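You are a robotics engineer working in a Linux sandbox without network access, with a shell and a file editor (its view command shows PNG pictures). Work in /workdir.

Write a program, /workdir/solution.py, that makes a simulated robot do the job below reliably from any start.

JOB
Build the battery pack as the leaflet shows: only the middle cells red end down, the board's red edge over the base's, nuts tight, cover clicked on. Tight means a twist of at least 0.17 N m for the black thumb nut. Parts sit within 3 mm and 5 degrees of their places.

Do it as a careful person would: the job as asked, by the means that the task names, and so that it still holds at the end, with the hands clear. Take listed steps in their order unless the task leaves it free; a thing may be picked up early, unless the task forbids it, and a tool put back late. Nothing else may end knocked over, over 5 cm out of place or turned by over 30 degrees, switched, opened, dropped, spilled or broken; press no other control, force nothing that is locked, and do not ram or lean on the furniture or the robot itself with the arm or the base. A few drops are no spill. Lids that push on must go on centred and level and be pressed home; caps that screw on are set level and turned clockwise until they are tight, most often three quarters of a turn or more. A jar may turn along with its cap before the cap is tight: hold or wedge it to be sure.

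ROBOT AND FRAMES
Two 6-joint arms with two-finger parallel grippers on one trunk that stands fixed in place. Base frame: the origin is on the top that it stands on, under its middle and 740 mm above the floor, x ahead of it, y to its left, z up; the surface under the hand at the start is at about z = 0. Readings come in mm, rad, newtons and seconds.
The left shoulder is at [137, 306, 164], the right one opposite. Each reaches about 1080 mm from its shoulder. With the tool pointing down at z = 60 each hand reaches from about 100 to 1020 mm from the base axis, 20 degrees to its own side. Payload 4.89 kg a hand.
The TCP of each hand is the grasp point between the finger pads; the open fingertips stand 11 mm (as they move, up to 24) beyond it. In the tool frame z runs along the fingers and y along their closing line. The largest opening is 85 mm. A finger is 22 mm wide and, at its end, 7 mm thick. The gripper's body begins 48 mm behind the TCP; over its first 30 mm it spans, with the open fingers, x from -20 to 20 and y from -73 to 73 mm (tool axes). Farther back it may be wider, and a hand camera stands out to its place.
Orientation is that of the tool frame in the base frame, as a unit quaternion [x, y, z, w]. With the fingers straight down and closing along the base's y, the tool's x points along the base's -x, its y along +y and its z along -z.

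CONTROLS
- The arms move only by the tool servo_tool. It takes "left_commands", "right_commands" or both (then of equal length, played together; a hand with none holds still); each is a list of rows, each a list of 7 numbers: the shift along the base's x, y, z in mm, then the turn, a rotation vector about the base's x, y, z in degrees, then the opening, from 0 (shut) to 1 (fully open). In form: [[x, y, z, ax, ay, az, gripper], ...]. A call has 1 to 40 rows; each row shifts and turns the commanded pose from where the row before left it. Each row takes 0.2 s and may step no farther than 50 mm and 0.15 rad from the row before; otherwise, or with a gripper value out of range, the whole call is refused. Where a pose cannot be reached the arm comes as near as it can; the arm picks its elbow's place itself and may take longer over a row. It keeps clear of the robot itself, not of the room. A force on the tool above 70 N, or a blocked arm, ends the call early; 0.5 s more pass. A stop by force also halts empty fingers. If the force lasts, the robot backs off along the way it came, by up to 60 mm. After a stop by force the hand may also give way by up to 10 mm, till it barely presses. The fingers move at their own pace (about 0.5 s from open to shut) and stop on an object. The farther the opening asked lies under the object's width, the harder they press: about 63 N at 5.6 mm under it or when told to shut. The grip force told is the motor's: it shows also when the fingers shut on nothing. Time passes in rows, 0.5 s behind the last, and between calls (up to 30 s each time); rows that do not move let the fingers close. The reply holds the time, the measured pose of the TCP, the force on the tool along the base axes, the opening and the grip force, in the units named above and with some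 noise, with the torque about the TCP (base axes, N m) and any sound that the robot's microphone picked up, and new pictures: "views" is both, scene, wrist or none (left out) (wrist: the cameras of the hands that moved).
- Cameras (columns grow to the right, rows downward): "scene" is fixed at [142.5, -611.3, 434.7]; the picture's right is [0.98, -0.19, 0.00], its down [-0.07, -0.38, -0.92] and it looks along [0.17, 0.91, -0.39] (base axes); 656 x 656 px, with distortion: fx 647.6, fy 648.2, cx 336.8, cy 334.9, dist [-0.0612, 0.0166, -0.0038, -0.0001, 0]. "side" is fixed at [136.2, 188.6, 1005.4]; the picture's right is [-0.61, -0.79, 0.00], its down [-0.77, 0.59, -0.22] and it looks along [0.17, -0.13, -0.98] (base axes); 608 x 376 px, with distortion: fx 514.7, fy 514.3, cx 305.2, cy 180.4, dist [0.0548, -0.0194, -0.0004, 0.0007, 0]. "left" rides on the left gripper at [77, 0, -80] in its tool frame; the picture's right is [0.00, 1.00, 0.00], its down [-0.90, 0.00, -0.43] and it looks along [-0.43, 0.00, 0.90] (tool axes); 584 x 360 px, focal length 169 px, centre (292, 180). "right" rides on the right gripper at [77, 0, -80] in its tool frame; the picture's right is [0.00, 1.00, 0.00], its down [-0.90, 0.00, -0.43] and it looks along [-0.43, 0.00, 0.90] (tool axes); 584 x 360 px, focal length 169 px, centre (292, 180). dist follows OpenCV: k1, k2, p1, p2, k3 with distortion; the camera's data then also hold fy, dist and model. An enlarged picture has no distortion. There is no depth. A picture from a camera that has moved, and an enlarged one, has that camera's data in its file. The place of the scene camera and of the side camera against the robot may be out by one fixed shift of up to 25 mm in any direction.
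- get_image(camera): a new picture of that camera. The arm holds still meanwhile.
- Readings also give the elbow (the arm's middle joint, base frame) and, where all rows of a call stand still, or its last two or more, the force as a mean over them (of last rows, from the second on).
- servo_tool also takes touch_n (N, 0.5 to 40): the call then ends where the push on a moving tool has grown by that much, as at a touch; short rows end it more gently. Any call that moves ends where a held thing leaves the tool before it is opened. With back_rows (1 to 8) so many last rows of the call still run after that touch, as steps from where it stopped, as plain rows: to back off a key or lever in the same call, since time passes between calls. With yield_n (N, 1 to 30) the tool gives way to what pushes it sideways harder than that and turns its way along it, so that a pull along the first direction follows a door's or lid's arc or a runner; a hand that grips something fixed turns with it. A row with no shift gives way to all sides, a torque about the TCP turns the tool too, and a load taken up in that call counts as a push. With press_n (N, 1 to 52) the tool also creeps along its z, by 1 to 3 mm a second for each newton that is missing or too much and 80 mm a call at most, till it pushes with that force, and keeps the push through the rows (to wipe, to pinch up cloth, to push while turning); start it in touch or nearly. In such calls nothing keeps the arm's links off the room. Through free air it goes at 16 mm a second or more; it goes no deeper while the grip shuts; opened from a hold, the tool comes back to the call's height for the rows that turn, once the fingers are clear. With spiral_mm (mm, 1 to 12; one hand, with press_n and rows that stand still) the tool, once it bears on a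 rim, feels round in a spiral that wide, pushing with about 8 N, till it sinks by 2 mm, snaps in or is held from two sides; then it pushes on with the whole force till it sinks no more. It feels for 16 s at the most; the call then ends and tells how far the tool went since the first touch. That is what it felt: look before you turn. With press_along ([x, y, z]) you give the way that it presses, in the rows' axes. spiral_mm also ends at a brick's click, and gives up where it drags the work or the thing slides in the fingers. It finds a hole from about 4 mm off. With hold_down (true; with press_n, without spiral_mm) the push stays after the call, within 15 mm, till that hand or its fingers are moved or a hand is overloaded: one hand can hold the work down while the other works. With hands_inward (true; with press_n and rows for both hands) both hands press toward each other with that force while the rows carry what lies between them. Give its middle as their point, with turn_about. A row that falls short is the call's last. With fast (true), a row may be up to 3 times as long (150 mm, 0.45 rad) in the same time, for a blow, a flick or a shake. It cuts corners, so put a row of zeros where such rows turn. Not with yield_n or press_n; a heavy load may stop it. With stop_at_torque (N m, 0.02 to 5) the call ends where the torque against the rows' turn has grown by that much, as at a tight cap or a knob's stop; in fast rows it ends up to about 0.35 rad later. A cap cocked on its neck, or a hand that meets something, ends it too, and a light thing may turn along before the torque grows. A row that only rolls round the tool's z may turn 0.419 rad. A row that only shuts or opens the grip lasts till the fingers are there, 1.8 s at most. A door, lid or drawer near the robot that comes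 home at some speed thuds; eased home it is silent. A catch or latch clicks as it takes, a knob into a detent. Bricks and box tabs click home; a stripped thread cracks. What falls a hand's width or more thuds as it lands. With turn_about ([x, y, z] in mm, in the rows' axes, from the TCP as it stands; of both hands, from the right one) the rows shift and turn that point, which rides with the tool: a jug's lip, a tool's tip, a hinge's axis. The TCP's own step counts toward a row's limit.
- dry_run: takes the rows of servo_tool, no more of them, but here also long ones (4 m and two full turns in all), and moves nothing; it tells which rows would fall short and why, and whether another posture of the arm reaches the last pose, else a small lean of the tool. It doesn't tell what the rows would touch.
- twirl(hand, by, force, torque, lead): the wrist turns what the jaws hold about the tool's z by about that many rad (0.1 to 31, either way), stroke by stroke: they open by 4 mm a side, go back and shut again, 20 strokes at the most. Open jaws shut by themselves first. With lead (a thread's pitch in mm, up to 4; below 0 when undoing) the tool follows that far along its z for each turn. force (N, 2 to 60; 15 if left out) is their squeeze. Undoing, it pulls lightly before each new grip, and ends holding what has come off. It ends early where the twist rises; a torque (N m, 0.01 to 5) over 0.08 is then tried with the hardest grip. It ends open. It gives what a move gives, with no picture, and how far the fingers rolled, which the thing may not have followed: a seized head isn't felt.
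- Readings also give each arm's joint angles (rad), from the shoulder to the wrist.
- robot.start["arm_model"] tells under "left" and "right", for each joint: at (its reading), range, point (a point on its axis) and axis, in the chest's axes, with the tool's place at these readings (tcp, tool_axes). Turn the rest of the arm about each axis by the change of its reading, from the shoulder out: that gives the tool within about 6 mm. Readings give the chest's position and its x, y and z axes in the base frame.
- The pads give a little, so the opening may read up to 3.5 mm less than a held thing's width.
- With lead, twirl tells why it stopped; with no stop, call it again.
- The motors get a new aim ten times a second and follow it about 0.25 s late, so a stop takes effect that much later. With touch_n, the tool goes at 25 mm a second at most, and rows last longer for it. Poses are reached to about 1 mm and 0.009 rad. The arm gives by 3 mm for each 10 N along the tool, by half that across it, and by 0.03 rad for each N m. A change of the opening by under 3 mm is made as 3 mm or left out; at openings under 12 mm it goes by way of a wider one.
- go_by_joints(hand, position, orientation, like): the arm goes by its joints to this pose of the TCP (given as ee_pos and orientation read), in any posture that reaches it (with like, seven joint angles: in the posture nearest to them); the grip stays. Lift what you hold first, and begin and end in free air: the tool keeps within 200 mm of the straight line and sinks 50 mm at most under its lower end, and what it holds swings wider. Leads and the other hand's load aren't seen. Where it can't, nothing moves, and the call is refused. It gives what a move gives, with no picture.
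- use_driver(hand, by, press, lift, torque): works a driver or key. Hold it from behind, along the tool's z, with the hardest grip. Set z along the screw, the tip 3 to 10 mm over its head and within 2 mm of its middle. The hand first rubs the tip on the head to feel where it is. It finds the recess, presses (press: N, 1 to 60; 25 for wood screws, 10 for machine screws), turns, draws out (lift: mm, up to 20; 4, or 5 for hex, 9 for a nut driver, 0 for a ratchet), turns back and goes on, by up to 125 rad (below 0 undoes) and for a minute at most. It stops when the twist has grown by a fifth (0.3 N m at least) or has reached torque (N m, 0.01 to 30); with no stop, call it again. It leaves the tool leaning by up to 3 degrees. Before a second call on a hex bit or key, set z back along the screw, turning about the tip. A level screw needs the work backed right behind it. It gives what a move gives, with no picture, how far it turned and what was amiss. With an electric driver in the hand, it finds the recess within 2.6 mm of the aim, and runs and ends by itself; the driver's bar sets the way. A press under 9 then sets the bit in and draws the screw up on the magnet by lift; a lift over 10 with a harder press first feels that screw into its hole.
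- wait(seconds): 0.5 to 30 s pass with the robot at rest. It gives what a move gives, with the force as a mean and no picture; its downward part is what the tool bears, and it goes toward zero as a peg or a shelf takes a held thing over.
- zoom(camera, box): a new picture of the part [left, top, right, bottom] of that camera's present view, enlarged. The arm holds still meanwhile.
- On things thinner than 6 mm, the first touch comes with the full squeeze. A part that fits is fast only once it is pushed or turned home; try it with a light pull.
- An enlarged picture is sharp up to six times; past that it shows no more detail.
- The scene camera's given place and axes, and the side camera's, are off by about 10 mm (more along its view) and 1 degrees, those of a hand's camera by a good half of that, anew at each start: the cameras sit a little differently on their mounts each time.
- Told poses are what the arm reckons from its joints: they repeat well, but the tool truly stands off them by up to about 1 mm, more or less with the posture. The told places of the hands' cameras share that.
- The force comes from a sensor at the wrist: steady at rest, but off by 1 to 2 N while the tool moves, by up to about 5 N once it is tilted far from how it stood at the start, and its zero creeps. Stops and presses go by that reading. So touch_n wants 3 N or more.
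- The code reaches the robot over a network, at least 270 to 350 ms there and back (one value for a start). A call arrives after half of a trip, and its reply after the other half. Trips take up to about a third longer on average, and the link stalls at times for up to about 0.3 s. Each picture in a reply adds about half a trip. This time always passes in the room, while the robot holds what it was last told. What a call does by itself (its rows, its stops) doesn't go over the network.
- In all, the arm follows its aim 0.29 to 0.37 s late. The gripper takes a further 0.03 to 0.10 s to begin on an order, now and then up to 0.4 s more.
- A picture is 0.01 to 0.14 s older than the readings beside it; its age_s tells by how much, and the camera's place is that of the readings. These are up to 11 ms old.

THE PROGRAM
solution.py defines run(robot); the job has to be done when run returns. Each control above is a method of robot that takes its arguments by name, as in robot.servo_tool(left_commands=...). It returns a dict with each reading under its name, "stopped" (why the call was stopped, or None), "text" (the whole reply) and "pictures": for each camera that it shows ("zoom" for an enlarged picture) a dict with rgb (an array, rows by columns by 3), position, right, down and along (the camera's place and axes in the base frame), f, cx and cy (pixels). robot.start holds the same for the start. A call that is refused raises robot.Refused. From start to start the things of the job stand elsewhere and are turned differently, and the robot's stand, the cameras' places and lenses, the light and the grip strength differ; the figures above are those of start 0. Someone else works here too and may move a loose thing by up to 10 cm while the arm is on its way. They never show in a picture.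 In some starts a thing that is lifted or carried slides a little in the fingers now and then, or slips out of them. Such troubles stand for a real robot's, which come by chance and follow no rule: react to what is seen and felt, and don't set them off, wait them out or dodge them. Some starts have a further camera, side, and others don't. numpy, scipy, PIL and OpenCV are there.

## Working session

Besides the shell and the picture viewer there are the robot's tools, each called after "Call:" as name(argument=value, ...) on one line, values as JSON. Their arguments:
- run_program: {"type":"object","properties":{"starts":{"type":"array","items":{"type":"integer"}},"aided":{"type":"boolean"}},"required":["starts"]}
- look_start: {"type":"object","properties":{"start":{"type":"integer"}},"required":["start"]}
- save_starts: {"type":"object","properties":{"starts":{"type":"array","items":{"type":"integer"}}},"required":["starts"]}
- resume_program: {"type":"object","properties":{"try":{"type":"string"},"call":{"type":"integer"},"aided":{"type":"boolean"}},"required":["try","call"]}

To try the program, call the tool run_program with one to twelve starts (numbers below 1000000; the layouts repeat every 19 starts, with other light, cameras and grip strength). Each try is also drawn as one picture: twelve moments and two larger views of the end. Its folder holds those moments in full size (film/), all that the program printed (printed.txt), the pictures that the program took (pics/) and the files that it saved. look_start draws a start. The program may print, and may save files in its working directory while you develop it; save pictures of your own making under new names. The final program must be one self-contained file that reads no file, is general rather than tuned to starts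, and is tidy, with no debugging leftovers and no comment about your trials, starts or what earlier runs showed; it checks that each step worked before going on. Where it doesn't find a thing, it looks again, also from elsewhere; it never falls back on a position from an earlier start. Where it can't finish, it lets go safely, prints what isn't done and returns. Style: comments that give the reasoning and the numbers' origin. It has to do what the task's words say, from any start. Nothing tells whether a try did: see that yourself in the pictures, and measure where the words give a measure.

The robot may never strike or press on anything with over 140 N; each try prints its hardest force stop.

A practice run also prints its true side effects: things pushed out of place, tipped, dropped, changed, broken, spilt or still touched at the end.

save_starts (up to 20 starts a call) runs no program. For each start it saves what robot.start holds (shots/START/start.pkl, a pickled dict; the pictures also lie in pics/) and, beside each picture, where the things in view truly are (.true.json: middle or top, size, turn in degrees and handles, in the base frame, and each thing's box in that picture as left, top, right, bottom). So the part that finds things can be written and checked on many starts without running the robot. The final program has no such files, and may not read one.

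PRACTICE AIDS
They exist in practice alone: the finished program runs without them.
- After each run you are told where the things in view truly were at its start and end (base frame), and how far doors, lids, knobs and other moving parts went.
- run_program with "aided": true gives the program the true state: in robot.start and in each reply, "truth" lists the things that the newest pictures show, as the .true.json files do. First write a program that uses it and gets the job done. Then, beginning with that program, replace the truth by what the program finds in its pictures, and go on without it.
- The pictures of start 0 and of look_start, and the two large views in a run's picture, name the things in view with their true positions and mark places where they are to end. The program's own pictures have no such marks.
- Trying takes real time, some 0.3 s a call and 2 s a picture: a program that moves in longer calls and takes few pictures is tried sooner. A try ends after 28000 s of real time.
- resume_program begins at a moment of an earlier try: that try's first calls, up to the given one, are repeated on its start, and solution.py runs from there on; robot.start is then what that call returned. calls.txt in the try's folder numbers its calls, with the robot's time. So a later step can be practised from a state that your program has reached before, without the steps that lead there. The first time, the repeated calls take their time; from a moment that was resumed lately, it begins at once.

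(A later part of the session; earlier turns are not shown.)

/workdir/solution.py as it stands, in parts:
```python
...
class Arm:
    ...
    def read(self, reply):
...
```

View /tmp/m.png

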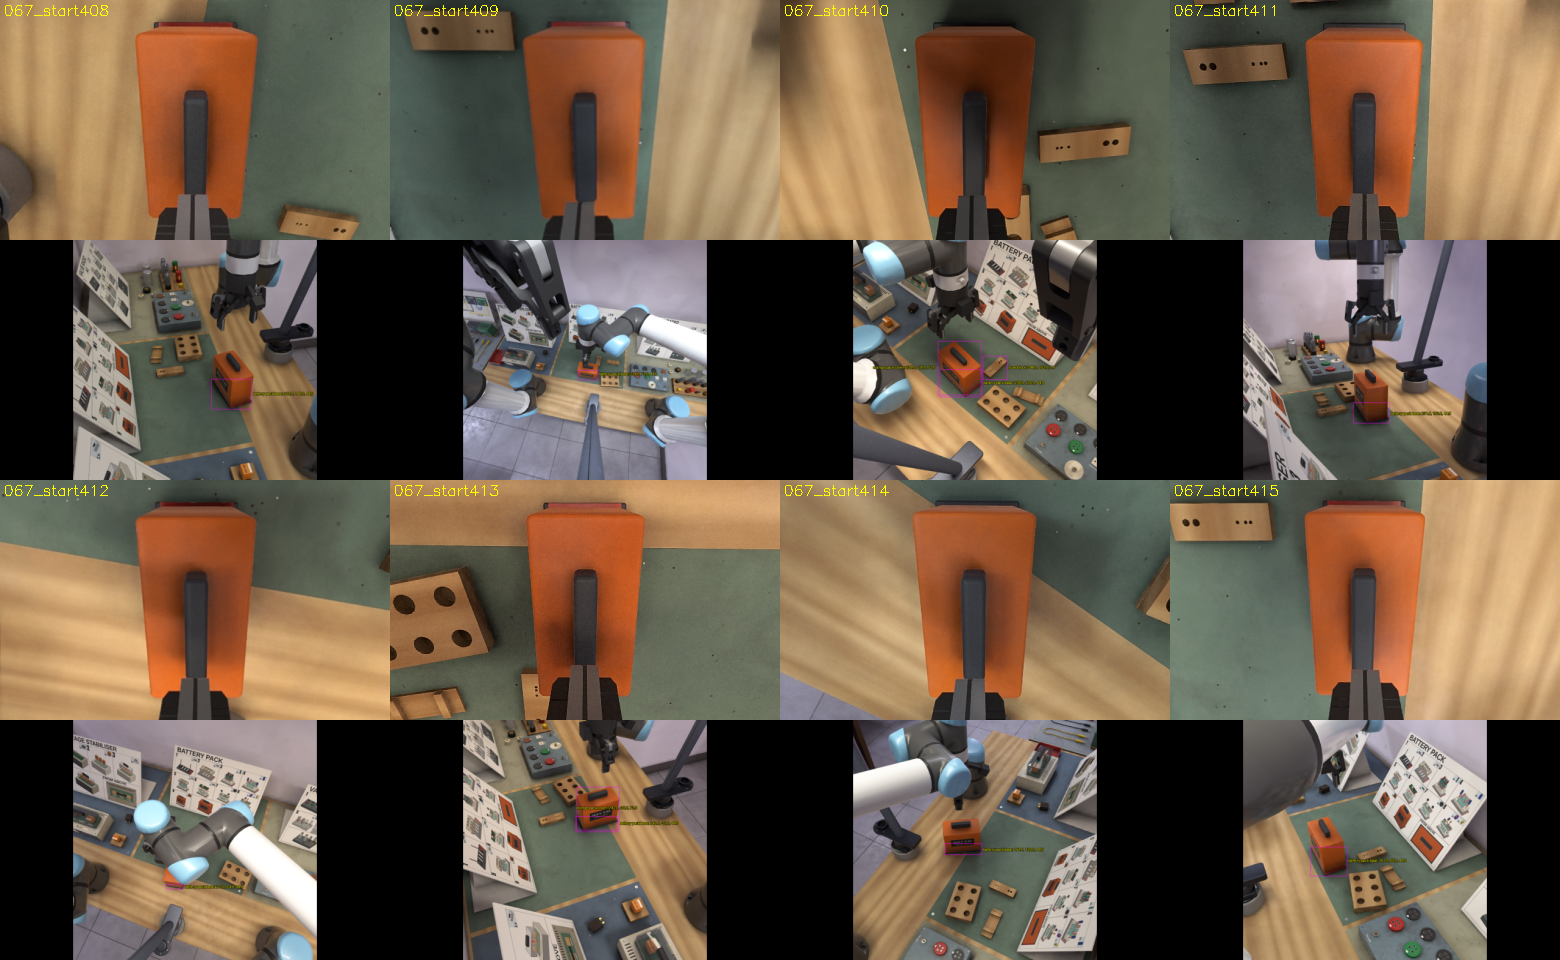

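View /tmp/pol.png

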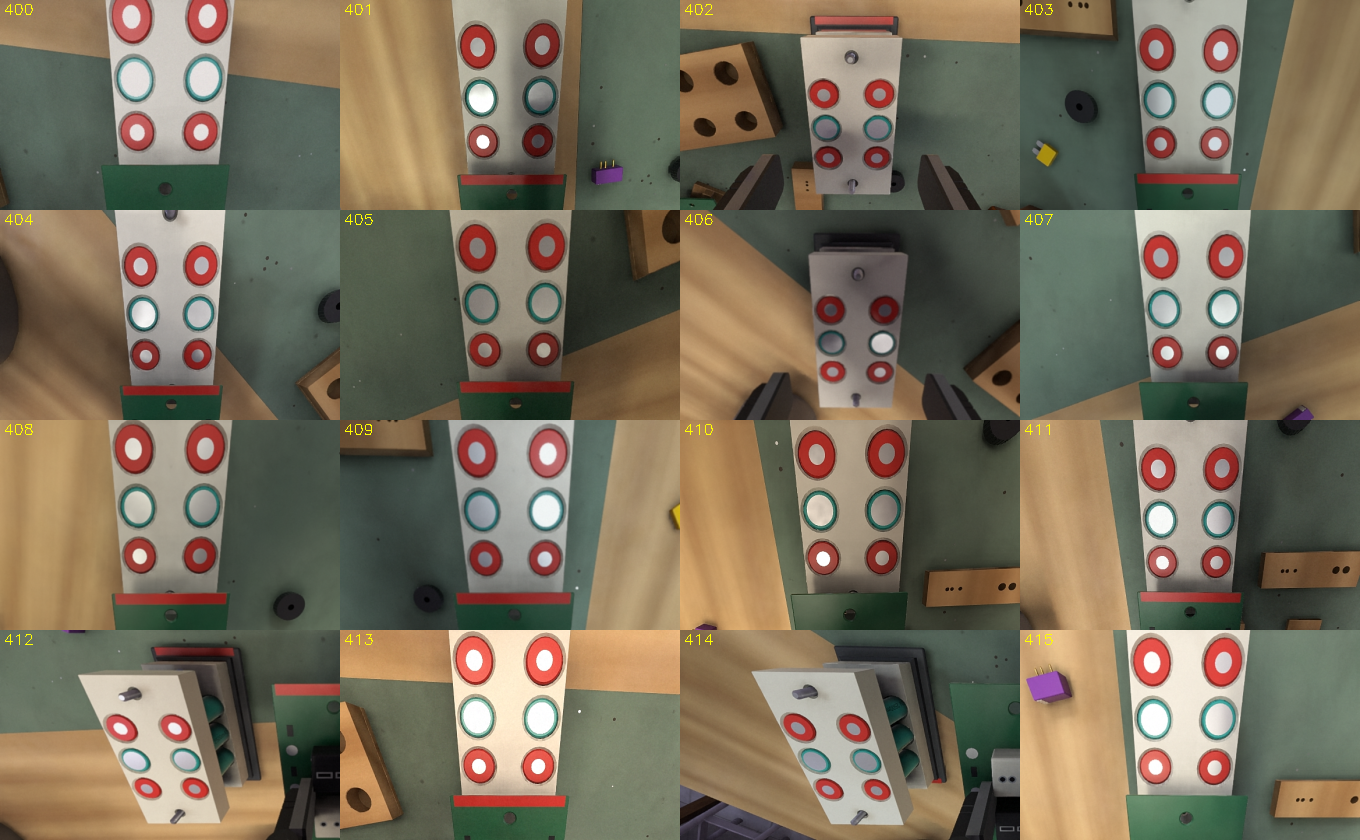

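```bash
cd /workdir && cmp solution.py /tmp/final_066.py && echo "identical to tested build" && python3 -c "import ast;t=ast.parse(open('solution.py').read());print('run defined:',any(getattr(n,'name','')=='run' for n in t.body))" && wc -l solution.py && (grep -nE "open\(|pickle|imwrite|imread|\"truth\"|'truth'" solution.py || echo "no file access, no truth use")
```

```text
identical to tested build
run defined: True
2872 solution.py
no file access, no truth use
```

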